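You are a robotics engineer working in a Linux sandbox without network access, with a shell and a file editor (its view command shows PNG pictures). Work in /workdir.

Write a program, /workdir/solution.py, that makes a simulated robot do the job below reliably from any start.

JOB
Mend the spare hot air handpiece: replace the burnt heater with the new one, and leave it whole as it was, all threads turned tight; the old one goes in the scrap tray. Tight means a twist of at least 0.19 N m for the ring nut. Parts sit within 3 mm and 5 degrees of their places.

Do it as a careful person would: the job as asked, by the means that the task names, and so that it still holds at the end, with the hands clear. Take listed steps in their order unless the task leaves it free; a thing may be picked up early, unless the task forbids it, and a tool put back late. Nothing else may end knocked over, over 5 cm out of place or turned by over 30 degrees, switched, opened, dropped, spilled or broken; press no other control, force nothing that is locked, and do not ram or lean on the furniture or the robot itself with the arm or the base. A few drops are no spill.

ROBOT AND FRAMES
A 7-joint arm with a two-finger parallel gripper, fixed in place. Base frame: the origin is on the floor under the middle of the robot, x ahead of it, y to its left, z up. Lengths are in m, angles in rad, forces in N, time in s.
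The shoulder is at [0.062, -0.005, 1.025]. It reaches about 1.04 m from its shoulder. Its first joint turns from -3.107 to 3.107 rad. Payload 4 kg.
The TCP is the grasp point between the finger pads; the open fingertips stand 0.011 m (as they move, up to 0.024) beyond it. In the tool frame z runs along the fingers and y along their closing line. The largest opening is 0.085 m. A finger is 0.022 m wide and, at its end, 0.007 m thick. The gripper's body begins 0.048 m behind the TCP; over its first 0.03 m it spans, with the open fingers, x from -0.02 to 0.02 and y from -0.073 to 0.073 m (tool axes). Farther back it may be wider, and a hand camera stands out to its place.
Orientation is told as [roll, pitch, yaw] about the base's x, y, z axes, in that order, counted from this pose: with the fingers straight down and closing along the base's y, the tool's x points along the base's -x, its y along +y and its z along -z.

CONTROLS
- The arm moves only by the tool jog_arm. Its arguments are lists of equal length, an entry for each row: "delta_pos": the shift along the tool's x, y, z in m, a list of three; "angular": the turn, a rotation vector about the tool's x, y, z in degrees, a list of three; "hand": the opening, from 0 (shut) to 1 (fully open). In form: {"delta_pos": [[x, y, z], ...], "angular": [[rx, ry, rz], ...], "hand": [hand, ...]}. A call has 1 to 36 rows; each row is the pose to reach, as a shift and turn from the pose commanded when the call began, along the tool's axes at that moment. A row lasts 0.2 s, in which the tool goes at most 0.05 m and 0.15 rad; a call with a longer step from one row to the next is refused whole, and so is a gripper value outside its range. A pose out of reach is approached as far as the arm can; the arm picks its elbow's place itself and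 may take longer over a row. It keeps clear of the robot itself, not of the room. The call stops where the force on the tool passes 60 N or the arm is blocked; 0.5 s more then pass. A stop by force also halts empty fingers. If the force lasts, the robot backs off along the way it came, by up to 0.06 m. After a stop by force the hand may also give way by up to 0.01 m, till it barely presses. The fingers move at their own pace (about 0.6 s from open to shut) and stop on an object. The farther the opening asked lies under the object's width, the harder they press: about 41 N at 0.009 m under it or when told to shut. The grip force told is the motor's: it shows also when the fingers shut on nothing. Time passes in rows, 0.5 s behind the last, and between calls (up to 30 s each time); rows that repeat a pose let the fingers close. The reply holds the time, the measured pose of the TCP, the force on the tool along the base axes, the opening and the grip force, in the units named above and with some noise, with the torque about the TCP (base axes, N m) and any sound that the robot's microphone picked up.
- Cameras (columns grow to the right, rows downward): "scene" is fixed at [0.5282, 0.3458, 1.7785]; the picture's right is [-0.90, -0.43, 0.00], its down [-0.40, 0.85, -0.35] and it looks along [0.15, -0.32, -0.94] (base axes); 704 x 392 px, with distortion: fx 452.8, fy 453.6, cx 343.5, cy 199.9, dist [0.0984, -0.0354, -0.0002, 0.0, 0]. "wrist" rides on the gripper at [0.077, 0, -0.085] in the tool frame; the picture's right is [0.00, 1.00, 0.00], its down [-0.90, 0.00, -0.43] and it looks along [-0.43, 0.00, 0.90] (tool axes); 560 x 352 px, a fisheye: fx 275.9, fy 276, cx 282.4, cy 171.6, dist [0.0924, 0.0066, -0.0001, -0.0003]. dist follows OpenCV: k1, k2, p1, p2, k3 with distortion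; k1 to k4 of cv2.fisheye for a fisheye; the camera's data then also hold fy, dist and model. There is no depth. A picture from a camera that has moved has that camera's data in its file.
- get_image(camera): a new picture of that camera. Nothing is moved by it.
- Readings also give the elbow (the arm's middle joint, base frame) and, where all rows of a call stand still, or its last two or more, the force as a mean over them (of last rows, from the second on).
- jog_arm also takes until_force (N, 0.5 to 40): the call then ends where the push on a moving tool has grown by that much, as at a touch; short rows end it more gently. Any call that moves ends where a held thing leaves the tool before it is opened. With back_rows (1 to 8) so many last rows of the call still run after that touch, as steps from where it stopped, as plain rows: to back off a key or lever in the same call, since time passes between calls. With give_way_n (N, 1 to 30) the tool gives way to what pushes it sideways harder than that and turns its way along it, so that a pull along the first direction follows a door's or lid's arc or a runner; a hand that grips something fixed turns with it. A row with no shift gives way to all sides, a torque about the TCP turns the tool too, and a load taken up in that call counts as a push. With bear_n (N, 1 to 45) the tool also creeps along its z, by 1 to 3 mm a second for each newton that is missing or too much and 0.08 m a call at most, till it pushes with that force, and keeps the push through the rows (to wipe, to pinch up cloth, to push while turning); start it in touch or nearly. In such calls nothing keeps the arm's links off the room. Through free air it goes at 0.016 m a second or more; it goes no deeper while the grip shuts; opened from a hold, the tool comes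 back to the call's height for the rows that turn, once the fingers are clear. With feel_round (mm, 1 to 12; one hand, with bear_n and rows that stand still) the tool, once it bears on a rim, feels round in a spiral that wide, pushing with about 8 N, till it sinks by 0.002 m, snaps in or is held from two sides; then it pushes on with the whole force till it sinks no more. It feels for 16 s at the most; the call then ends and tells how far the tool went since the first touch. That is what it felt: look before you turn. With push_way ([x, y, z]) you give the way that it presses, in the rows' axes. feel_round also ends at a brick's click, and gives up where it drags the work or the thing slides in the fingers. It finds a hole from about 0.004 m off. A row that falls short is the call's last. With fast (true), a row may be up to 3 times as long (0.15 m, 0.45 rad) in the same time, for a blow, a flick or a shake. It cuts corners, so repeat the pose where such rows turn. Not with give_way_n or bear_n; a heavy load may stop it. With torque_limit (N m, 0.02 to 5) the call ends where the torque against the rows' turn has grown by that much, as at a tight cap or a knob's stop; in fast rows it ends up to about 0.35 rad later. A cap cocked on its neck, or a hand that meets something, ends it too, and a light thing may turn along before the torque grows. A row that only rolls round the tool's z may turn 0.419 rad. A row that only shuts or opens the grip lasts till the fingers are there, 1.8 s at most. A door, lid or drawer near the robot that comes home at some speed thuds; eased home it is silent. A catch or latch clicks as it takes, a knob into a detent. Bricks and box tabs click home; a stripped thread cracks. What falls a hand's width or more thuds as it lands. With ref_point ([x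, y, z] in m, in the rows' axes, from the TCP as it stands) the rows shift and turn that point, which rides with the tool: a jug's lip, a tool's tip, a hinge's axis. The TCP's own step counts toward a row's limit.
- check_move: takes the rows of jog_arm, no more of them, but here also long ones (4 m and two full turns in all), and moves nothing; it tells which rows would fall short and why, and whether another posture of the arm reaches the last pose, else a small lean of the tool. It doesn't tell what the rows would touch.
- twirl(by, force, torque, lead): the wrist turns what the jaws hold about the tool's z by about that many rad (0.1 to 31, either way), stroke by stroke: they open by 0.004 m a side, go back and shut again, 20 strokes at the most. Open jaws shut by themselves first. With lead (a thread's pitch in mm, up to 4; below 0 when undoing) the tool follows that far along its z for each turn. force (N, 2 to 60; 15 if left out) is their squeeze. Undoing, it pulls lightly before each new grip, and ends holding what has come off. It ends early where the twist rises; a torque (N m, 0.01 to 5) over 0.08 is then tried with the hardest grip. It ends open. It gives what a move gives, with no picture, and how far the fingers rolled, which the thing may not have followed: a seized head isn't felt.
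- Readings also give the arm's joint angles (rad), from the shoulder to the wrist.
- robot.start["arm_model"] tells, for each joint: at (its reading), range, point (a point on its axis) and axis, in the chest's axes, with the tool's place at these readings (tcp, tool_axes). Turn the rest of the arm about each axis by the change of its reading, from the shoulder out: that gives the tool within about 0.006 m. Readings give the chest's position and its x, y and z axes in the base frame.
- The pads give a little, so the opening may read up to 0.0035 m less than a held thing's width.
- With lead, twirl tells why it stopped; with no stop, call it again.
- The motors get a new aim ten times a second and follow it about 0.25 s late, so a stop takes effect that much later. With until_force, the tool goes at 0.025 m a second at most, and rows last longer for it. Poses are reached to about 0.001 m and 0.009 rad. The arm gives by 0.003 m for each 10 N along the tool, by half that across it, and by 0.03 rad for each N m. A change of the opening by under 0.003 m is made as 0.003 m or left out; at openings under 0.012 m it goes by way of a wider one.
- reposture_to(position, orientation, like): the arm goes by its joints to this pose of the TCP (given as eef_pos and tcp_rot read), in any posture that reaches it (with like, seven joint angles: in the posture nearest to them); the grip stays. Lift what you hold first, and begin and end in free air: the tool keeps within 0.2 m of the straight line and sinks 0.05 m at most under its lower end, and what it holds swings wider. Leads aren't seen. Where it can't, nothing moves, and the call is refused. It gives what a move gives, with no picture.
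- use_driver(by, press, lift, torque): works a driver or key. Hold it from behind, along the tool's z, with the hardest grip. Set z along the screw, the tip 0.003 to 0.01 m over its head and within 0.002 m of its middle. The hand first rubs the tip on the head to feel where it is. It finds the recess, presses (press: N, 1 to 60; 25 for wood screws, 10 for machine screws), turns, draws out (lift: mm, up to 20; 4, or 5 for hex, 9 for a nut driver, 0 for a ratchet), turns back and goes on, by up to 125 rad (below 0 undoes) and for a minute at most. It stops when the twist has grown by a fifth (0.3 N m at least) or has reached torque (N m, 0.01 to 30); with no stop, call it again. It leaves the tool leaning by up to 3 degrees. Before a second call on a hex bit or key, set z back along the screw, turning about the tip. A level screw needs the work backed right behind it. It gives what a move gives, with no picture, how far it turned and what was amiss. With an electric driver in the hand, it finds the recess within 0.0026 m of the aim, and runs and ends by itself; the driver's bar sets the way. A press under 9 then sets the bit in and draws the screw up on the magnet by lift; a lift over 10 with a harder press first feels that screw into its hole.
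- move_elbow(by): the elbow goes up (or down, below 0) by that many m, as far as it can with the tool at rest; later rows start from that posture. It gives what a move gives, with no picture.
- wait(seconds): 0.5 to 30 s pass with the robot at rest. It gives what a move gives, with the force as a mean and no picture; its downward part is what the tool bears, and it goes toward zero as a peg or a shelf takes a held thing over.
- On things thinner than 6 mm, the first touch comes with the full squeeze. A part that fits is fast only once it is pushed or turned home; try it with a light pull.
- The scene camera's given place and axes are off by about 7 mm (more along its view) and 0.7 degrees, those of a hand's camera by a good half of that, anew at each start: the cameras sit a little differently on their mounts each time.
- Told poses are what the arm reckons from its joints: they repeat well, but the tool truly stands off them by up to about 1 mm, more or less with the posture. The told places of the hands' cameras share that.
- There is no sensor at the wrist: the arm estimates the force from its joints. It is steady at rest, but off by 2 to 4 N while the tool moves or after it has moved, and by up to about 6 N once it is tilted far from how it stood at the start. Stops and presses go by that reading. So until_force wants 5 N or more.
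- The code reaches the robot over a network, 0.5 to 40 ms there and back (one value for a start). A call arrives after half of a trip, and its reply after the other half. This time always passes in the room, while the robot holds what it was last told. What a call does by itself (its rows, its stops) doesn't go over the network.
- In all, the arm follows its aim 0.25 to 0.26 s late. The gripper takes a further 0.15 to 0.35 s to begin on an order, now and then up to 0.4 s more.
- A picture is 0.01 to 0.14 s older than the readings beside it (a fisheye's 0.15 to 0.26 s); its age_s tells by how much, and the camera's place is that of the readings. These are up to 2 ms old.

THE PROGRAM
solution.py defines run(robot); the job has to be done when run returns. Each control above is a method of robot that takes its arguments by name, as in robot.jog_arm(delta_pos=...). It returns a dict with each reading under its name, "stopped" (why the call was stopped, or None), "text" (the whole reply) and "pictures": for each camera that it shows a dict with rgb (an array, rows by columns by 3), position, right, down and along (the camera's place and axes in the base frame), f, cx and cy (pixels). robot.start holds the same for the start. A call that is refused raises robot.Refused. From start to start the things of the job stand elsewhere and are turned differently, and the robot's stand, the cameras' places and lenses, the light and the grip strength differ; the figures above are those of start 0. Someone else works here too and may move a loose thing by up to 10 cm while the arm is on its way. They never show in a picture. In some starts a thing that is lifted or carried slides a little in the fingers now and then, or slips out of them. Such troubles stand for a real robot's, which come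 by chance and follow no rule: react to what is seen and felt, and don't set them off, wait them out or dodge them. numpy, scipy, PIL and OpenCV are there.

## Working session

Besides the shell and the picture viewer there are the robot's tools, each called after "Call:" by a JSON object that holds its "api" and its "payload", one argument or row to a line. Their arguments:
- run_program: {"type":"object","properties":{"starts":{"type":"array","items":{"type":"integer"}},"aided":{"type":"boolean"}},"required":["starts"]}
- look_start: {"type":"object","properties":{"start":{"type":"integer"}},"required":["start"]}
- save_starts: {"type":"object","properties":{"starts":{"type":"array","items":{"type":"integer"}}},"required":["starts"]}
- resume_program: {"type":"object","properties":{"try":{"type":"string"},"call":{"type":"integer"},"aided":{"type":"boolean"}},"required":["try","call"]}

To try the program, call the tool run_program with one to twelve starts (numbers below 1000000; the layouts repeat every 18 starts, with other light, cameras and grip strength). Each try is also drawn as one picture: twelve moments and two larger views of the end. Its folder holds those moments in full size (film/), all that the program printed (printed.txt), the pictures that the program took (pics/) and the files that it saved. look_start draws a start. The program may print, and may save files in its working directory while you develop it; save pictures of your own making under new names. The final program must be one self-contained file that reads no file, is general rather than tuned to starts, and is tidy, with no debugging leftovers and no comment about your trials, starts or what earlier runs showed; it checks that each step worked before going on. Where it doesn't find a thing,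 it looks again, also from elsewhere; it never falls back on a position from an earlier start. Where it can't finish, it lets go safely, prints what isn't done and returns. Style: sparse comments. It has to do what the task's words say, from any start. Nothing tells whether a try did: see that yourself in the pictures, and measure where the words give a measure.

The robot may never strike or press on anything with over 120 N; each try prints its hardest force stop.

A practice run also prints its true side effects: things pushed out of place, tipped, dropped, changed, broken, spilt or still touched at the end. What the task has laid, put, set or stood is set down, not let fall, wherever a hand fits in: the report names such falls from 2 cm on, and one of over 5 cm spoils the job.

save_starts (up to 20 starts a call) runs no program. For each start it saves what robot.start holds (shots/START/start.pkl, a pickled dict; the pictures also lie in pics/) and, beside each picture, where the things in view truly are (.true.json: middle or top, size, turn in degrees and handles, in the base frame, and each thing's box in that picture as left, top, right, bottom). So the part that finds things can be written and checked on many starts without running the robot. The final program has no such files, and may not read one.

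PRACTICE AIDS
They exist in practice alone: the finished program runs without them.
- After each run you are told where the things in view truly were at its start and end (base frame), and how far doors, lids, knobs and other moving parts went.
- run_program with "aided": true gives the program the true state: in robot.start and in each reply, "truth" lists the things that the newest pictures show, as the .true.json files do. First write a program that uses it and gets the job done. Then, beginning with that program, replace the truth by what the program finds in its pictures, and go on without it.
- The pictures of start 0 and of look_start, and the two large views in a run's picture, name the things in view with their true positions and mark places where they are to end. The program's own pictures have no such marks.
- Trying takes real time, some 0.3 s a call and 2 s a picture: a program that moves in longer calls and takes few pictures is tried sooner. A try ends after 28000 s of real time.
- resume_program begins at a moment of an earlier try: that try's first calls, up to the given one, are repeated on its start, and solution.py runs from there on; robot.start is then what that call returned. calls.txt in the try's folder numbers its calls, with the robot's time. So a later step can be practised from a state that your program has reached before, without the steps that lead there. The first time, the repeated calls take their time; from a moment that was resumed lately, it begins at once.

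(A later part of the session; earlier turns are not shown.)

```bash
cd /workdir && cat src/e_job.py
```

```text
# ---------------------------------------------------------------- the job

class Hold:
    """A part in the fingers: its foot, and the way up along it, in the tool's axes."""

    def __init__(self, part, foot, axis, width=0.0, doubt=0.0005):
        self.part, self.foot, self.axis, self.width, self.doubt = part, foot, axis, width, doubt

    @classmethod
    def planned(cls, part):
        axis = np.array([np.sin(part.tilt), 0, -np.cos(part.tilt)])
        return cls(part, part.reach * UP - part.grip * axis, axis)

    tilt = property(lambda self: np.arctan2(self.axis[0], -self.axis[2]))

    def upright(self, foot, azimuth):
        """The tool's pose when the part stands on `foot`."""
        R = side(azimuth, self.tilt)
        return foot - R @ self.foot, R

    def points(self):
        part = self.part
        return cylinder(self.foot, self.axis, part.radius, -0.01 if part is BARREL else 0, part.length, 5)


def stand_off(pose, by=0.07):
    p, R = pose
    return p - by * unit(level(R[:, 2], 0)), R


def way_up(pose, flip):
    poses = [pose]
    while poses[-1][0][2] < 1.08 and leeway([raised(poses[-1], 0.03)], flip) > -0.03:
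        poses.append(raised(poses[-1], 0.03))
    return poses


class Job:
    def __init__(self, robot):
        self.arm = Arm(robot)
        self.parked = {}

    # ------------------------------------------------------------ getting about

    def clearance(self, poses):
        hold = self.arm.hold
        return self.bench.clearance(poses, self.arm.opening, load=hold and hold.points())

    def route(self, start, goal, flip):
        """The lowest way up, across and down that is clear and within reach."""
        (p0, R0), (p1, R1) = start, goal
        for z in np.arange(min(p0[2], p1[2]), 1.2, 0.02):
            a, b = (level(p0, max(z, p0[2])), R0), (level(p1, max(z, p1[2])), R1)
            if self.clearance([a] + between(a, b, 0.015)) > 0.01:
                path = [pose for leg in ((start, a), (a, b), (b, goal)) for pose in between(*leg)]
                if leeway(path, flip) > -0.05:
                    return path
        return None

    def travel(self, p, R, flip):
        """Go to a pose; `flip` is the sign of the sixth joint there. If need be the way leads up and by the joints."""
        arm = self.arm
        for lean in (0, 0.12, 0.25, 0.4, 0.6):
            path = self.route(arm.pose, (p, R), flip) if arm.flip == flip else None
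            if path:
                return arm.follow(path)
            out, back = way_up(arm.pose, arm.flip), way_up((p, R), flip)[::-1]
            first, last = joints(*out[-1], arm.flip), joints(*back[0], flip)
            if first is None or last is None:
                break
            leave, arrive = first - lean * np.eye(7)[1], last - lean * np.eye(7)[1]
            near, far = (leave, leave) if arm.flip == flip else [
                np.array([(first[0] + last[0]) / 2, 0.1, 0, 1.72, -np.pi / 2, 0.45 * sign, (first[6] + last[6]) / 2])
                for sign in (arm.flip, flip)]
            before, after = by_joints(first, leave, near), by_joints(far, arrive, last)
            if self.clearance(before + after) > min(0.03, self.clearance([out[-1], back[0]]) - 0.003):
                arm.follow(out + before)
                if arm.flip == flip or arm.swing(far):
                    return arm.follow(between(arm.pose, after[0]) + after[1:] + back[1:])
        raise Failure('the arm finds no way to where it has to go')

    # ------------------------------------------------------------ looking round

    def view_from(self, target, azimuth, tilt, distance, flip):
        self.travel(*looking_at(target, azimuth, tilt, distance), flip)
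        return self.arm.look()

    def search(self, name, find, near):
        """Look from above at the bench about `near`, from one side after the other, till `find` sees the thing."""
        for target in (near, (near + self.middle) / 2, 0.75 * near + 0.25 * level(SHOULDER, near[2])):
            for turned, tilt, distance in ((180, 15, 0.36), (125, 5, 0.38), (235, 5, 0.38)):
                pose = looking_at(target, bearing(target - SHOULDER) + rad(turned), rad(tilt), distance, rad(8))
                if leeway([pose], 1) > 0.05 and self.clearance([pose]) > 0.03:
                    self.travel(*pose, 1)
                    found = find(self.arm.look())
                    say('search', name, found)  # dbg
                    if found:
                        return found
        raise Failure(f'the {name} is not to be seen')

    def survey(self):
        arm = self.arm
        scene = View(arm.reply['pictures']['scene'])
        found = find_plate([scene], Grid([0.5, 0], 0.75, 0.005))
        if found is None:
            raise Failure('the handpiece is not to be seen')
        middle = found[0]
        az = bearing(middle - SHOULDER)
        out, left = heading(az), heading(az + np.pi / 2)
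        self.bench = Bench(middle)
        overview = middle + 0.07 * left + 0.02 * out, az + np.pi, rad(25), 0.43
        any(arm.swing(q) for q in (joints(*looking_at(*overview), 1), np.array([az, 0.2, 0, 1.4, 0, 1.3, 0])))
        views = [self.view_from(*overview, 1),
                 self.view_from(middle - 0.03 * left - 0.09 * out, az + rad(130), rad(5), 0.42, 1)]
        closer = find_plate(views, Grid(middle, 0.15, 0.002))
        if closer is None:
            raise Failure('the handpiece is not to be seen')
        self.map(scene, found[0], views, closer[0])
        views += [self.view_from(level(closer[0], z), az + rad(turned), rad(tilt), distance, -1)
                  for z, turned, tilt, distance in ((0.84, 125, 65, 0.26), (0.86, 105, 70, 0.19), (0.86, 150, 70, 0.19))]
        self.middle, self.angle, arm.mount, agreement = fit_handpiece(views, closer[0], closer[1] + rad([0, 90]), 0.1)
        say('handpiece', self.middle, arm.mount, agreement, truth('nut', 'new heater', 'tray'))  # dbg
        if agreement < 0.55:
            raise Failure('the handpiece does not look as expected')
        self.views = [view.remount(arm.mount) for view in views]
        self.map(scene, found[0], views, self.middle)
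        self.work = bearing(self.middle - SHOULDER) + rad(125)
        self.heater = next(filter(None, (self.heater_in(view, self.middle, 0.45) for view in views[:2] + [scene])), None)
        self.tray = find_tray(views[:2] + [scene], Grid(self.middle, 0.45, 0.004))
        say('heater', self.heater, 'tray', self.tray)  # dbg

    def map(self, scene, plate, views, middle):
        scene.p = scene.told[0] + middle - plate
        self.bench = Bench(middle)
        for view in views + [scene]:
            view.cover(cylinder(middle, UP, 0.03 if view is scene else 0.022, 0.02, 0.23))
            self.bench.add(view)
        self.bench.update()
        self.bench.post('clamp', middle, 0.062, 0.78)
        self.bench.post('handpiece', middle, 0.024, 0.975)

    def heater_in(self, view, near, within):
        grid, bench = Grid(near, within, 0.002 if within > 0.15 else 0.001), self.bench
        return find_heater(view, grid, ((bench.height < BENCH + 0.04) & (bench.from_edge > 0))[bench.grid.index(grid.xy)])

    def stump(self, top):
        """Note how high the handpiece now stands."""
        self.bench.post('handpiece', self.middle, 0.024, top)

    # ------------------------------------------------------------ the ring nut

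    def at_nut(self, azimuth, z):
        R = side(azimuth, rad(65))
        return level(self.middle, z) - 0.004 * R[:, 2], R

    def nut_arc(self):
        """The azimuths between which the hand can go round the nut."""
        def fits(azimuth):
            pose = self.at_nut(azimuth, NUT_Z)
            return leeway([pose, stand_off(pose)], -1) > 0.06 and self.bench.clearance([pose], 0.06, False) > 0

        self.stump(BENCH)
        low = high = self.work
        for _ in range(20):
            if high - low < rad(89) and fits(high + rad(5)):
                high += rad(5)
            if high - low < rad(89) and fits(low - rad(5)):
                low -= rad(5)
        self.stump(0.975)
        if high - low < rad(29):
            raise Failure('the hand has no room to turn the ring nut')
        return low, high

    def round_nut(self, end, z):
        """Rows that take the hand round the nut from where it is, to the azimuth `end` and the height `z`."""
        arm = self.arm
        way, start = wrap(bearing(-arm.R[:, 2]) - end), (arm.p + 0.004 * arm.R[:, 2])[2]
        n = int(abs(way) / 0.145) + 1
        return [self.at_nut(end + way * (1 - k / n), start + (z - start) * k / n) for k in range(1, n + 1)]

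    def reach_nut(self, azimuth, z, squeeze):
        arm, pose = self.arm, self.at_nut(azimuth, z)
        arm.fingers(0.066)
        self.travel(*stand_off(pose), -1)
        arm.move(*pose, step=0.02)
        arm.fingers(squeeze)
        self.check_nut()

    def regrip_nut(self, azimuth, z, squeeze):
        arm = self.arm
        rows = [arm.pose] + self.round_nut(azimuth, z)
        arm.follow(rows + rows[-1:] * 2, [0.056] * (len(rows) + 1) + [squeeze])
        self.check_nut()

    def check_nut(self):
        if abs(self.arm.width - NUT_WIDTH) > 0.004:
            raise Failure('the fingers did not close on the ring nut')

    def leave_nut(self):
        self.arm.fingers(0.066)
        self.arm.move(*stand_off(self.arm.pose), step=0.02)

    def undo_nut(self):
        arm = self.arm
        low, high = self.arc = self.nut_arc()
        say('arc', np.degrees(low - self.work) + 125, np.degrees(high - self.work) + 125)  # dbg
        self.reach_nut(low, NUT_Z, 0.0)
        self.undone, grips = 0.0, []
        while self.undone < 12 * np.pi:
            self.undone += high - low
            self.nut_top = NUT_Z + min(PITCH * self.undone / (2 * np.pi), 0.007)
            grips.append((arm.pos, arm.rot))
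            arm.follow(self.round_nut(high, self.nut_top))
            grips.append((arm.pos, arm.rot))
            if len(grips) in (2, 6, 14):
                self.centre_on(grips[-8:])
            if self.undone > 5.6 * np.pi:
                before = arm.pos[2]
                arm.shift(0.005 * UP)
                risen = arm.pos[2] - before
                arm.shift(-0.005 * UP)
                say('undone', self.undone / 2 / np.pi, 'risen', risen, arm.reply['grip_force'])  # dbg
                if risen > 0.003:
                    self.centre_on(grips[-16:])
                    arm.mount = fit_handpiece(self.views, self.middle, [self.angle], 0.00003)[2]
                    say('mount', arm.mount)  # dbg
                    return self.leave_nut()
            self.regrip_nut(low, self.nut_top, 0.0)
        raise Failure('the ring nut does not come off')

    def centre_on(self, grips):
        """Closed fingers draw the hand's middle plane onto the axis, so the axis is where these planes meet."""
        across = np.array([R[:2, 1] for _, R in grips])
        offsets = [R[:, 1] @ (p - level(self.middle, p[2])) for p, R in grips]
        shift = np.linalg.solve(across.T @ across + 0.05 * np.eye(2), across.T @ offsets)
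        self.middle = self.middle + level(shift, 0)
        say('centre', self.middle, shift * 1000)  # dbg

    def do_up_nut(self):
        arm = self.arm
        low, high = self.arc
        self.reach_nut(high, self.nut_top, 0.0)
        # With a moderate grip the pads slip long before the thread can strip.
        squeeze = 0.0 if arm.reply['grip_force'] < 30 else NUT_WIDTH - 0.004
        done = 0.0
        while done < self.undone + 3 * np.pi:
            z = max(self.nut_top - PITCH * (done + high - low) / (2 * np.pi), NUT_Z) - (0.002 if done < np.pi else 0.0005)
            stopped = arm.rows(self.round_nut(low, z), torque_limit=0.55)
            azimuth = high - wrap(high - bearing(-arm.R[:, 2]))
            done += high - azimuth
            say('done', done / 2 / np.pi, stopped and 'stopped', arm.reply['moment'][2], np.degrees(rotvec(arm.rot @ arm.R.T)[2]), arm.reply['grip_force'], arm.pos[2])  # dbg
            if done > self.undone - np.pi and self.nut_holds(azimuth, z):
                return self.leave_nut()
            self.regrip_nut(high, z, squeeze)
        raise Failure('the ring nut does not come tight')

    def nut_holds(self, azimuth, z):
        """Whether the nut withstands the twist of a few more degrees, told by the moment and by the hand's lag."""
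        arm = self.arm
        felt = []
        for k in (1, 2, 3, 4):
            arm.follow([self.at_nut(azimuth - rad(1.5 * k), z)] * 2)
            felt.append((arm.reply['moment'][2], np.degrees(rotvec(arm.rot @ arm.R.T)[2])))
        moment, lag = np.mean(felt[1:], axis=0)
        say('holds', np.array(felt).T.round(2).tolist())  # dbg
        return moment > 0.38 and lag > 0.75

    # ------------------------------------------------------------ upright parts

    def close_on(self, part, foot, axis, doubt=0.0005):
        """Shut the fingers on a part; they draw it into their middle plane. Tells whether they have it."""
        arm = self.arm
        arm.fingers(min(part.width + 0.005, arm.opening), part.squeeze, part.squeeze)
        if abs(arm.width - part.width + 0.0006) > 0.002:
            arm.fingers(part.width + 0.012)
            return False
        flat = np.array([1, 0, 1])
        arm.hold = Hold(part, arm.rot.T @ (foot - arm.pos) * flat, unit(arm.rot.T @ axis * flat), arm.width, doubt)
        return True

    def take(self, part, foot, azimuth, doubt=0.0005):
        """Take hold of a standing part from the side."""
        arm, pose = self.arm, Hold.planned(part).upright(foot, azimuth)
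        arm.fingers(0.06)
        self.travel(*stand_off(pose), -1)
        arm.settle(*pose)
        if not self.close_on(part, foot, UP, doubt):
            arm.move(*stand_off(pose), step=0.02)
            raise Slipped(f'the fingers did not close on the {part.name}')
        arm.look()  # dbg

    def draw_off(self, part, stump):
        """Take a part from the handpiece and lift it clear of what stays, which reaches the height `stump`."""
        arm = self.arm
        self.take(part, level(self.middle, part.seat), self.work)
        arm.move(*arm.hold.upright(level(self.middle, part.seat + 0.012), self.work), step=0.003)
        arm.move(*arm.hold.upright(level(self.middle, stump + 0.024), self.work), step=0.008)
        self.stump(stump)
        arm.look()  # dbg

    def stance(self, part, spot):
        """An azimuth from which the hand can get at the part standing on `spot`, or None."""
        for turned in (125, 115, 135, 105, 145, 95, 155, 85, 165, 75):
            azimuth = bearing(spot - SHOULDER) + rad(turned)
            pose = Hold.planned(part).upright(spot, azimuth)
            poses = [pose, stand_off(pose, 0.035), stand_off(pose)]
            if leeway(poses, -1) > 0.12 and self.bench.clearance(poses, 0.06) > 0.002:
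                return azimuth
        return None

    def free_places(self, need):
        """Places with `need` of room round them, out of the way of the work; the best first."""
< truncated lines 315-330 >
...arm.hold = arm.hold.part.width, None
        arm.fingers(width + 0.006, 0.06)
        arm.move(*stand_off(arm.pose), step=0.02)

    def park(self):
        """Stand the held part on the bench."""
        arm, part = self.arm, self.arm.hold.part
        for spot in self.free_places(0.04):
            azimuth = self.stance(part, spot)
            if azimuth is not None and self.route(arm.pose, arm.hold.upright(spot + 0.025 * UP, azimuth), -1):
                break
        else:
            raise Failure(f'there is no free place for the {part.name}')
        say('park', spot, np.degrees(azimuth - bearing(spot - SHOULDER)))  # dbg
        self.travel(*arm.hold.upright(spot + 0.025 * UP, azimuth), -1)
        arm.look()  # dbg
        foot = arm.lower(BENCH - 0.01)
        say('stands', foot, arm.foot, arm.reply['force'])  # dbg
        foot = level(arm.foot, BENCH)
        self.let_go()
        self.parked[part] = (foot, azimuth)
        self.bench.post(part.name, foot, part.radius + 0.002, BENCH + part.length)
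        seen, score = find_standing(arm.look(), part, foot, 0.03)
        say('parked', (seen - foot) * 1000, score, truth(part.name))  # dbg

    def fetch(self, part):
        """Take a parked part up again, wherever it stands by now."""
        arm = self.arm
        (foot, azimuth), doubt = self.parked[part], 0.0005
        arm.fingers(0.06)
        for rise in (0.13, 0, 0, 0):
            self.travel(*raised(stand_off(Hold.planned(part).upright(foot, azimuth), 0.07 + rise / 2), rise), -1)
            seen, score = find_standing(arm.look(), part, foot, 0.14)
            say('fetch', part.name, rise, (seen - foot) * 1000, score, truth(part.name))  # dbg
            if score < 0.55:
                seen = self.search(part.name, lambda view: next(
                    ((at,) for at, shown in [find_standing(view, part, foot, 0.2)] if shown > 0.5), None), foot)[0]
            elif apart(seen, foot) < (0.015 if rise else 0.0045):
                if not rise:
                    break
                continue
            self.bench.post(part.name)
            foot, azimuth, doubt = seen, self.stance(part, seen), 0.0015
            self.bench.post(part.name, foot, part.radius + 0.002, BENCH + part.length)
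            if azimuth is None:
                raise Failure(f'the hand cannot get at the {part.name}')
        self.take(part, foot, azimuth, doubt)
        del self.parked[part]
        self.bench.post(part.name)
        arm.shift(0.02 * UP, 0.008)

    def put_in(self):
        """Lower the held part into its place. Where it lands on a rim, it is lifted a little and tried where the
        opening is then likeliest to be. Tells whether it got home."""
        arm, hold, part = self.arm, self.arm.hold, self.arm.hold.part
        axes = np.array([heading(self.work), heading(self.work + np.pi / 2)])
        spots = np.stack(np.mgrid[-60:61, -30:31], axis=-1) * 1e-4
        belief = sum(share / np.prod(spread) * np.exp(-0.5 * np.sum((spots / spread) ** 2, axis=-1))
                     for share, spread in ((0.9, (hold.doubt + 0.0001, 0.0004)), (0.1, (0.0025, 0.001))))
        rims, z, R = list(part.rims), part.rims[0][0] + 0.014, side(self.work, hold.tilt)
        self.travel(*hold.upright(level(self.middle, z + 0.014), self.work), -1)
        arm.look()  # dbg

        def likeliest():
            chance = ndimage.gaussian_filter(belief, 3.5)
            return self.middle + spots.reshape(-1, 2)[chance.argmax()] @ axes

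        for _ in range(30):
            arm.settle(level(likeliest(), z), R, hold.foot)
            foot = arm.lower(part.seat - 0.006)
            say('hop', (axes @ (likeliest() - self.middle) * 1000).round(2), foot is not None and np.r_[axes @ (foot - self.middle), foot[2]] * 1000, arm.heater_fast)  # dbg
            if foot is None:
                break
            miss = np.linalg.norm(spots - axes @ (foot - self.middle), axis=-1)
            while rims and foot[2] < rims[0][0] - 0.0045:
                belief *= 0.002 + special.expit((rims.pop(0)[1] + 0.0007 - miss) / 0.0002)
            if not rims and foot[2] < part.seat + 0.006:
                arm.settle(level(likeliest(), foot[2] + 0.0007), R, hold.foot)
                return True
            play = rims[0][1] if rims else 0.0005
            belief = ndimage.gaussian_filter(belief * (1 - 0.8 * special.expit((play - miss) / 0.00015)), 1)
            z = foot[2] + 0.0025
            arm.shift(0.003 * UP)
        arm.move(*hold.upright(level(arm.foot, part.rims[0][0] + 0.028), self.work), step=0.006)
        return False

    def put_back(self, part):
        """Tells whether the parked part went home with the heater still fast; else it is parked again."""
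        self.fetch(part)
        if self.put_in():
            self.let_go()
            self.stump(part.seat + part.length + 0.003)
            self.arm.look()  # dbg
            say('back', truth(part.name, 'guide', 'new heater'))  # dbg
            if self.arm.heater_fast:
                return True
            self.draw_off(part, part.rims[0][0])
        self.park()
        return False

    def close_up(self):
        for _ in range(4):
            if not self.arm.heater_fast:
                self.take(HEATER, level(self.middle, HEATER.seat), self.work)
                self.press_heater()
            if self.put_back(SLEEVE):
                if self.put_back(BARREL):
                    return
                self.draw_off(SLEEVE, SLEEVE.rims[0][0])
                self.park()
        raise Failure('the sleeve and the barrel do not go back on')

    # ------------------------------------------------------------ heaters

    def lying_pose(self, middle, directions):
        """A pose that lays the held heater down with its middle there, as nearly level as may be."""
        hold = self.arm.hold
        for slope, roll in sorted(((s, r) for s in (0, 6, 12, 18) for r in (0, -8, 8)), key=lambda o: np.hypot(*o)):
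            for angle in directions:
                axis = sloping(angle, RESTING + rad(slope))
                R = lying(axis, hold.tilt, rad(roll))
                pose = middle + 0.009 * UP - R @ (hold.foot + hold.axis * HEATER.length / 2), R
                poses = [raised(pose, by) for by in (0, 0.04, 0.08)]
                if leeway(poses, 1) > 0.06 and self.bench.clearance(poses, 0.03, False) > 0:
                    return pose
        return None

    def lay(self, pose):
        arm = self.arm
        arm.move(*raised(pose, 0.016), step=0.015)
        arm.lower(arm.foot[2] - 0.026)
        say('laid', arm.pos - pose[0])  # dbg
        arm.hold = None
        arm.fingers(arm.width + 0.005, 0.03)
        arm.move(*raised(pose, 0.08), step=0.015)

    def scrap_old_heater(self):
        arm = self.arm
        self.draw_off(HEATER, HEATER.rims[0][0])

        def tray_in(view, near):
            return find_tray([view], Grid(near, 0.22, 0.003))

        near = self.middle
        for _ in range(4):
            near, angle = self.tray or self.search('scrap tray', lambda view: tray_in(view, near), near)
            inward = bearing(SHOULDER - near)
            pose = self.lying_pose(near + 0.004 * UP, sorted(
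                inward + rad(np.arange(-180, 180, 15)), key=lambda a: abs(wrap(a - inward)) + 2 * abs(np.sin(a - angle))))
            if pose is None:
                raise Failure('the hand cannot reach into the scrap tray')
            self.travel(*raised(pose, 0.08), 1)
            self.tray = tray_in(arm.look(), near)
            say('tray', self.tray, truth('tray'))  # dbg
            if self.tray and apart(self.tray[0], near) < 0.012:
                self.lay(pose)
                self.bench.post('tray', near, 0.075, BENCH + 0.032)
                arm.look()  # dbg
                say('laid', truth('heater', 'tray'))  # dbg
                return
        raise Failure('the scrap tray does not stay in its place')

    def heater_grip(self, heater, views=(), spoilt=()):
        """The best pose and opening for taking the lying heater, and where along it."""
        tip, grid = heater.middle - heater.axis * HEATER.length / 2, Grid(heater.middle, 0.08, 0.001)
        bare = np.max([grid.plan(view, 'bench', BENCH) for view in views] or [np.ones((grid.n, grid.n))], axis=0)
        options = []
        for opening, tilt, roll, along in product((0.027, 0.0205), range(65, 121, 5), range(-20, 21, 5),
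                                                  (0.027, 0.035, 0.041, 0.047, 0.053, 0.059, 0.065)):
            R = lying(heater.axis, rad(tilt), rad(roll))
            p = tip + along * heater.axis - 0.012 * R[:, 2]
            fingers = tool_points(opening)[0]
            p = p + R[:, 2] * max(0, BENCH + 0.001 - p[2] - (fingers @ R[2]).min()) / R[2, 2]
            beside = fingers[abs(fingers[:, 1]) > 0.0115] @ R.T + p
            in_way = 1 - bare[grid.index(beside[beside[:, 2] < BENCH + 0.03])]
            options.append((abs(tilt - 85) + 2 * abs(roll) + 600 * abs(along - 0.041) + 15 * (opening < 0.025)
                            + 60 * (tilt > 95 or along < 0.034) + 60 * np.sum(in_way ** 2) + 200 * (along in spoilt),
                            (p, R), opening, along, (tilt, roll, np.sum(in_way ** 2))))
        for _, (p, R), opening, along, o in sorted(options, key=lambda option: option[0]):
            poses = [(p - back * R[:, 2], R) for back in (0, 0.03, 0.06)]
            if leeway(poses, 1) > 0 and self.bench.clearance(poses, opening, False) > 0:
                say('grip', o, opening, along)  # dbg
                return (p, R), opening, along
        raise Failure('the hand cannot get at the new heater')

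    def study_heater(self):
        """Find the new heater and look at it closely from two places. Gives these views."""
        arm, near = self.arm, self.heater.middle if self.heater else self.middle
        for _ in range(4):
            heater = self.heater or self.search('new heater', lambda view: self.heater_in(view, near, 0.3), near)
            near, ((p, R), _, _) = heater.middle, self.heater_grip(heater)
            away = np.sign((p - self.middle) @ R[:, 1])
            arm.fingers(0.06)
            views = []
            for offsets in (((-0.02, 0), (0, 0)), [(x, y * away) for y in (0.05, -0.05, 0.03, -0.03) for x in (-0.02, 0)]):
                poses = [(p + R @ [x, y, -back], R) for x, y in offsets for back in (0.07, 0.06, 0.09, 0.12)]
                pose = next((pose for pose in poses if leeway([pose], 1) > 0 and self.clearance([pose]) > 0.005), None)
                if pose:
                    self.travel(*pose, 1)
                    views.append(arm.look())
            self.heater = next(filter(None, (self.heater_in(view, near, 0.14) for view in views[::-1])), None)
            say('study', self.heater, truth('new heater'))  # dbg
            if self.heater and apart(self.heater.middle, near) < 0.02 and self.heater.axis @ heater.axis > 0.9:
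                flat, free = [fit_heater(views, *self.heater[:2], lies, (9, 6, 4, 2)) for lies in (True, False)]
                say('fits', flat, free)  # dbg
                leans = len(views) > 1 and (free.middle[2] > flat.middle[2] + 0.003 or abs(free.axis[2] - flat.axis[2]) > 0.09)
                self.heater = free if leans and free.agreement > flat.agreement else flat
                if self.heater.agreement > 0.55:
                    return views
        raise Failure('the new heater cannot be made out')

    def pick_heater(self):
        arm, spoilt = self.arm, []
        for _ in range(5):
            views = self.study_heater()
            (p, R), opening, along = self.heater_grip(self.heater, views, spoilt)
            middle, axis, _ = self.heater
            self.travel(p - 0.05 * R[:, 2], R, 1)
            arm.fingers(opening)
            arm.settle(p - 0.032 * R[:, 2], R)
            arm.touch(arm.p + 0.032 * R[:, 2], 7)
            say('at heater', (arm.pos - p) * 1000, arm.reply['force'])  # dbg
            if arm.pos[2] < p[2] + 0.003 and self.close_on(HEATER, middle - axis * HEATER.length / 2, axis, 0.0008):
                arm.look()  # dbg
                arm.shift(-0.06 * R[:, 2], 0.012)
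                arm.look()  # dbg
                say('picked', arm.hold.foot, np.degrees(arm.hold.tilt))  # dbg
                return
            spoilt.append(along)
            arm.move(p - 0.06 * R[:, 2], R, 0.012)
        raise Failure('the fingers did not close on the new heater')

    def lay_aside(self):
        """Lay the held heater on a free place, turned so that it is easy to take."""
        arm = self.arm
        self.heater = None
        for spot in sorted(self.free_places(0.06)[:60], key=lambda spot: abs(apart(spot, SHOULDER) - 0.5)):
            pose = self.lying_pose(spot, bearing(spot - SHOULDER) + rad(np.array([125, 90, 160, -125, -90])))
            if pose:
                self.travel(*raised(pose, 0.06), 1)
                self.heater = Lying(spot + 0.009 * UP, pose[1] @ arm.hold.axis, 1.0)
                return self.lay(pose)
        raise Failure('there is no free place for the heater')

    def press_heater(self):
        arm = self.arm
        for force in (24, 32):
            if not arm.heater_fast:
                arm.touch(arm.p - 0.03 * UP, force, 0.002)
                say('pressed', (arm.foot - level(self.middle, HEATER.seat)) * 1000, arm.heater_fast)  # dbg
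        self.let_go()
        self.stump(HEATER.seat + HEATER.length)
        if not arm.heater_fast:
            raise Failure('the new heater does not snap into its socket')

    def fit_new_heater(self):
        arm = self.arm
        for _ in range(6):
            try:
                self.pick_heater()
                hold = arm.hold
                from_foot, depth = -hold.foot @ hold.axis, finger_tip(arm.width) - (hold.foot - hold.axis * (hold.foot @ hold.axis))[2]
                say('hold', from_foot, depth)  # dbg
                if hold.tilt < rad(97) and 0.032 < from_foot < 0.06 and depth > 0.004 and self.put_in():
                    self.heater = None
                    return self.press_heater()
                self.lay_aside()
            except Slipped as slip:
                say('SLIPPED', slip)  # dbg
                self.heater = None
        raise Failure('the new heater does not go into its socket')

    def do(self):
        self.survey()
        self.undo_nut()
        for part in (BARREL, SLEEVE):
            self.draw_off(part, part.rims[0][0])
            self.park()
        self.scrap_old_heater()
        self.fit_new_heater()
        self.close_up()
        self.do_up_nut()
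        self.view_from(level(self.middle, 0.84), self.work, rad(65), 0.26, -1)
        say('end', truth(''))  # dbg


def run(robot):
    job = Job(robot)
    try:
        job.do()
    except Failure as failure:
        print('Not done:', failure)
        say('FAIL', failure)  # dbg
        job.arm.look(); job.arm.look('scene')  # dbg
```

```bash
cd /workdir && sed -n 310,335p src/e_job.py && cat src/b_view.py src/c_map.py
```

```text
                return azimuth
        return None

    def free_places(self, need):
        """Places with `need` of room round them, out of the way of the work; the best first."""
        bench, way = self.bench, heading(self.work)
        room = bench.room()
        places = []
        for xy in self.middle[:2] + np.mgrid[-0.3:0.301:0.02, -0.3:0.301:0.02].reshape(2, -1).T:
            spot, cell = level(xy, BENCH), bench.grid.index(xy)
            offset = spot - self.middle
            from_hand = np.linalg.norm(offset - way * np.clip(offset @ way, 0, 0.45))
            from_heater = apart(spot, self.heater.middle) if self.heater else 1.0
            if room[cell] > need and bench.from_edge[cell] > 0.05:
                places.append((min(room[cell], 0.07) + min(bench.from_edge[cell], 0.11) + 0.6 * min(from_heater, 0.2)
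                               - 0.45 * np.linalg.norm(offset) - (min(from_hand, from_heater) < 0.115), spot))
        return [spot for _, spot in sorted(places, key=lambda place: -place[0])]

    def let_go(self):
        arm = self.arm
        width, arm.hold = arm.hold.part.width, None
        arm.fingers(width + 0.006, 0.06)
        arm.move(*stand_off(arm.pose), step=0.02)

    def park(self):
        """Stand the held part on the bench."""


# ---------------------------------------------------------------- pictures

class View:
    """A picture with its camera. A hand camera's view also has the tool's pose."""

    def __init__(self, picture, tool=None, opening=FULL_OPEN):
        self.rgb, self.tool = picture['rgb'], tool
        u, _, vt = np.linalg.svd(np.column_stack([picture['right'], picture['down'], picture['along']]))
        self.told = np.array(picture['position'], float), u @ vt
        self.p, self.R = self.told
        self.focal = np.array([picture['f'], picture['fy']])
        self.middle = np.array([picture['cx'], picture['cy']])
        self.dist, self.fisheye = np.array(picture['dist'], float), picture['model'] == 'fisheye'
        self.soft = cv2.GaussianBlur(self.rgb.astype(np.float32), (0, 0), 0.7)
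        log = np.log(self.soft + 8)
        tint = np.dstack([log[..., 1] - log[..., 0], log[..., 1] - log[..., 2], log.mean(axis=2)])
        green = tint[(tint[..., 0] > 0.05) & (tint[..., 0] < 0.35) & (tint[..., 1] > 0.04) & (tint[..., 2] > 4)]
        if len(green) > 500:
            green = green[green[:, 0] > np.percentile(green[:, 0], 90) - 0.06]
            self.tint = tint - np.median(green, axis=0).astype(np.float32)
        else:
            self.tint = tint - np.float32([0.17, 0.17, 5.0])
        self.covered = np.zeros(self.rgb.shape[:2], np.float32)
        if tool is not None:
            y, tip = opening / 2, finger_tip(opening) + 0.003
            for s in (-1, 1):
                corners = [(x, s * t, z) for x in (-0.015, 0.015) for t, z in
                           ((y - 0.003, tip), (y + 0.011, tip), (y - 0.003, -0.045), (y + 0.03, -0.03), (0.075, -0.05))]
                self.cover(np.array(corners) @ tool[1].T + tool[0])

    def remount(self, error):
        """Correct the told place of the camera by a shift and a turn in the tool's axes."""
        T = self.tool[1]
        self.p, self.R = self.told[0] + T @ error[:3], turn(T @ error[3:]) @ self.told[1]
        return self

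    def project(self, points):
        Q = (points - self.p) @ self.R
        d, r = self.dist, np.hypot(Q[..., 0], Q[..., 1]) + 1e-12
        if self.fisheye:
            t = np.arctan2(r, Q[..., 2])
            s = np.minimum(t * t, 2)
            bent = t * (1 + s * (d[0] + s * (d[1] + s * (d[2] + s * d[3]))))
        else:
            t = r / np.maximum(Q[..., 2], 1e-3)
            s = np.minimum(t * t, 1.2)
            bent = t * (1 + s * (d[0] + s * (d[1] + s * d[4])))
        return Q[..., :2] * (bent / r)[..., None] * self.focal + self.middle

    def inside(self, uv, border=2):
        h, w = self.rgb.shape[:2]
        return (uv[..., 0] > border) & (uv[..., 0] < w - 1 - border) & (uv[..., 1] > border) & (uv[..., 1] < h - 1 - border)

    def cover(self, corners):
        """Disregard what lies behind the convex body with these corners."""
        cv2.fillConvexPoly(self.covered, cv2.convexHull(np.int32(self.project(corners))), 1.0)

    def hidden(self, uv):
        return sample(self.covered, uv) > 0.01

    def colour(self, name):
        """How well each pixel has the named colour, 0 to 1. Tints are counted from the bench's."""
        a, b, light = self.tint[..., 0], self.tint[..., 1], self.tint[..., 2]
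        over = {
            'bench': lambda: [(0.08 - abs(a)) / 0.02, (0.11 - abs(b)) / 0.03, (light + 1.1) / 0.2],
            'orange': lambda: [(-0.42 - a) / 0.1, (-0.62 * a - b) / 0.1],
            'yellow': lambda: [(b - 0.36) / 0.1, (a + 0.47) / 0.05, (light + 0.9) / 0.2],
            'white': lambda: [(-0.07 - a) / 0.03, (a + 0.3) / 0.05, (0.14 - b) / 0.05, (b + 0.16) / 0.04,
                              (light + 0.7) / 0.3],
            'gold': lambda: [(b - 0.22) / 0.15, (-0.14 - a) / 0.08],
            'blue': lambda: [(-0.36 - b) / 0.1, (a - 0.03) / 0.08],
            'pink': lambda: [(-0.24 - a) / 0.05, (-0.04 - b) / 0.05, (light + 0.3) / 0.2],
            'tan': lambda: [(-0.17 - a) / 0.05, (a + 0.42) / 0.05, (b - 0.08) / 0.06, (0.5 - b) / 0.08],
        }[name]()
        return np.clip(0.5 + 0.5 * np.min(over, axis=0), 0, 1).astype(np.float32)


def sample(image, uv):
    """The image's values at pixel places of any shape; 0 outside it."""
    flat = uv.reshape(-1, 2).astype(np.float32)
    rows = np.resize(flat, (-(-len(flat) // 1024), 1024, 2))
    values = cv2.remap(image, rows, None, cv2.INTER_LINEAR).reshape((-1,) + image.shape[2:])
    return values[:len(flat)].reshape(uv.shape[:-1] + image.shape[2:])


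class Grid:
    """Level cells round a point of the bench."""

    def __init__(self, middle, half, cell):
        self.cell, self.n = cell, 2 * int(half / cell) + 1
        self.corner = np.asarray(middle[:2], float) - cell * (self.n // 2)
        self.xy = self.corner + cell * np.stack(np.mgrid[:self.n, :self.n], axis=-1)

    def points(self, z):
        return np.dstack([self.xy, np.full((self.n, self.n), z)])

    def index(self, points):
        ij = np.clip(np.rint((np.asarray(points)[..., :2] - self.corner) / self.cell).astype(int), 0, self.n - 1)
        return ij[..., 0], ij[..., 1]

    def plan(self, view, colour, z):
        return sample(view.colour(colour) * (1 - view.covered), view.project(self.points(z)))

    def seen(self, view, z):
        return sample(1 - view.covered, view.project(self.points(z)))

    def box(self, length, width, angle, half):
        n = int(half / self.cell)
        x, y = np.mgrid[-n:n + 1, -n:n + 1] * self.cell
        u, v = x * np.cos(angle) + y * np.sin(angle), y * np.cos(angle) - x * np.sin(angle)
        return np.clip(0.5 + np.minimum(length / 2 - abs(u), width / 2 - abs(v)) / self.cell, 0, 1).astype(np.float32)

    def find_box(self, plan, length, width, rim, angles):
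        """Score, middle and angle of the rectangle that is best filled and best clear round about."""
        best, half = (-1.0, None, 0.0), np.hypot(length, width) / 2 + 1.5 * rim
        for angle in angles:
            inner = self.box(length, width, angle, half)
            band = self.box(length + 2 * rim, width + 2 * rim, angle, half) - inner
            score = cv2.filter2D(plan, -1, inner / inner.sum() - band / band.sum(), borderType=cv2.BORDER_CONSTANT)
            at = np.unravel_index(np.argmax(score), score.shape)
            if score[at] > best[0]:
                best = (float(score[at]), level(self.xy[at], BENCH), angle)
        return best


PLATE, PLATE_Z = (0.1105, 0.1005), 0.7495
TRAY = (0.14, 0.10)


def find_plate(views, grid):
    plan = np.max([grid.plan(v, 'orange', PLATE_Z) for v in views], axis=0)
    score, middle, angle = grid.find_box(plan, *PLATE, 0.015, rad(np.arange(0, 180, 4)))
    return (middle, angle) if score > 0.35 else None


def find_tray(views, grid):
    plan = np.max([grid.plan(v, 'yellow', BENCH + 0.022) for v in views], axis=0)
    plan += 0.3 * (1 - np.max([grid.seen(v, BENCH + 0.022) for v in views], axis=0))
    score, middle, angle = grid.find_box(plan, *TRAY, 0.015, rad(np.arange(0, 180, 4)))
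    return (middle, angle) if score > 0.5 else None


def white_rods(view, grid, allowed, count=3):
    """Middles and directions (either way round) of the white rods that show best on the bench."""
    plan = grid.plan(view, 'white', BENCH + 0.009)
    angles, scores = rad(np.arange(0, 180, 10)), []
    for angle in angles:
        inner = grid.box(0.06, 0.013, angle, 0.06)
        band = grid.box(0.1, 0.04, angle, 0.06) - grid.box(0.082, 0.024, angle, 0.06)
        scores.append(cv2.filter2D(plan, -1, inner / inner.sum() - 1.5 * band / band.sum(), borderType=cv2.BORDER_CONSTANT))
    score, rods = np.max(scores, axis=0) * allowed, []
    while len(rods) < count and score.max() > 0.3:
        at = np.unravel_index(np.argmax(score), score.shape)
        rods.append((level(grid.xy[at], BENCH + 0.009), angles[np.argmax([s[at] for s in scores])]))
        score[np.linalg.norm(grid.xy - grid.xy[at], axis=-1) < 0.04] = 0
    return rods


# ---------------------------------------------------------------- room to move

@lru_cache
def tool_points(opening):
    """Points on the outside of the fingers, and of the rest of the hand and wrist, in the tool's axes."""
    y, tip = opening / 2, finger_tip(opening)
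    fingers = [(x, s * (y + t), z) for s in (-1, 1) for x in (-0.011, 0, 0.011)
               for z, thick in ((tip, 0.007), (tip - 0.012, 0.008), (tip - 0.025, 0.012), (tip - 0.04, 0.02))
               for t in (0, thick)]
    wide = min(0.073, y + 0.04)
    body = [(x, s, z) for x in (-0.02, 0.02) for s in np.linspace(-wide, wide, 7) for z in (-0.05, -0.065, -0.08)]
    body += [(0.047 * np.cos(a), 0.047 * np.sin(a), z)
             for a in rad(np.arange(0, 360, 36)) for z in np.arange(-0.10, -0.37, -0.026)]
    body += [(x, s, z) for x in (0.055, 0.078, 0.1) for s in (-0.022, 0, 0.022) for z in (-0.075, -0.115)]
    body += [(0.085, s, z) for s in (-0.047, 0, 0.047) for z in (-0.145, -0.19)]
    return np.array(fingers), np.array(body)


class Bench:
    """Heights over the bench, made from where the pictures show its bare top."""

    def __init__(self, middle):
        self.grid = Grid(middle, 0.62, 0.004)
        self.bare = np.zeros((self.grid.n,) * 2, bool)
        self.posts = {}
        self.height = np.full(self.bare.shape, 0.985)
        self.refresh()

    def add(self, view):
        self.bare |= self.grid.plan(view, 'bench', BENCH) > 0.7

    def update(self):
        cell = self.grid.cell
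        labels, _ = ndimage.label(ndimage.binary_opening(self.bare, iterations=2))
        top = labels == 1 + np.argmax(np.bincount(labels.ravel())[1:])
        hull = cv2.convexHull(self.grid.xy[top].astype(np.float32))
        hull = cv2.approxPolyDP(hull, 0.006, True)[:, 0].astype(float)
        self.from_edge = np.full(top.shape, 1.0)
        floor = np.zeros_like(top)
        for a, b in zip(hull, np.roll(hull, 1, axis=0)):
            inward = unit([b[1] - a[1], a[0] - b[0]])
            inward *= np.sign((hull.mean(axis=0) - a) @ inward)
            depth = (self.grid.xy - a) @ inward
            self.from_edge = np.minimum(self.from_edge, depth)
            if a @ inward > -0.3:
                floor |= depth < 0.015
        self.taken = ndimage.binary_opening(~self.bare & ~floor)
        # Small things are low; anything large may rise as steeply as the leaflet.
        labels, _ = ndimage.label(ndimage.binary_opening(self.taken, iterations=3))
        thick = ndimage.distance_transform_edt(labels > 0) * cell
        large = np.isin(labels, np.unique(labels[thick > 0.085]))
        self.height = BENCH + np.where(large, np.minimum(0.03 + 1.9 * thick, 0.27), 0.035 * self.taken)
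        self.refresh()

    def post(self, name, at=None, radius=0.0, top=0.0):
        """Note, or with no place forget, an upright thing."""
        self.posts.pop(name, None)
        if at is not None:
            self.posts[name] = (np.array(at[:2]), radius, top)
        self.refresh()

    def refresh(self):
        height = self.height.copy()
        for at, radius, top in self.posts.values():
            near = np.linalg.norm(self.grid.xy - at, axis=-1) < radius
            height[near] = np.maximum(height[near], top)
        self.fine = height
        self.coarse = ndimage.grey_dilation(height, footprint=np.hypot(*np.mgrid[-3:4, -3:4]) <= 3)

    def room(self):
        """Each cell's distance from the nearest thing."""
        return ndimage.distance_transform_edt(self.fine < BENCH + 0.001) * self.grid.cell

    def clearance(self, poses, opening, fingers=True, load=None):
        """The least height of the hand, and of the points `load` that it carries, over what is under it."""
        tips, body = tool_points(opening)
        if load is not None:
            body = np.vstack([body, load])
        least = 1.0
        for p, R in poses:
            P = body @ R.T + p
            least = min(least, (P[:, 2] - self.coarse[self.grid.index(P)]).min() - 0.006)
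            if fingers:
                P = tips @ R.T + p
                least = min(least, (P[:, 2] - self.fine[self.grid.index(P)]).min())
        return least
```

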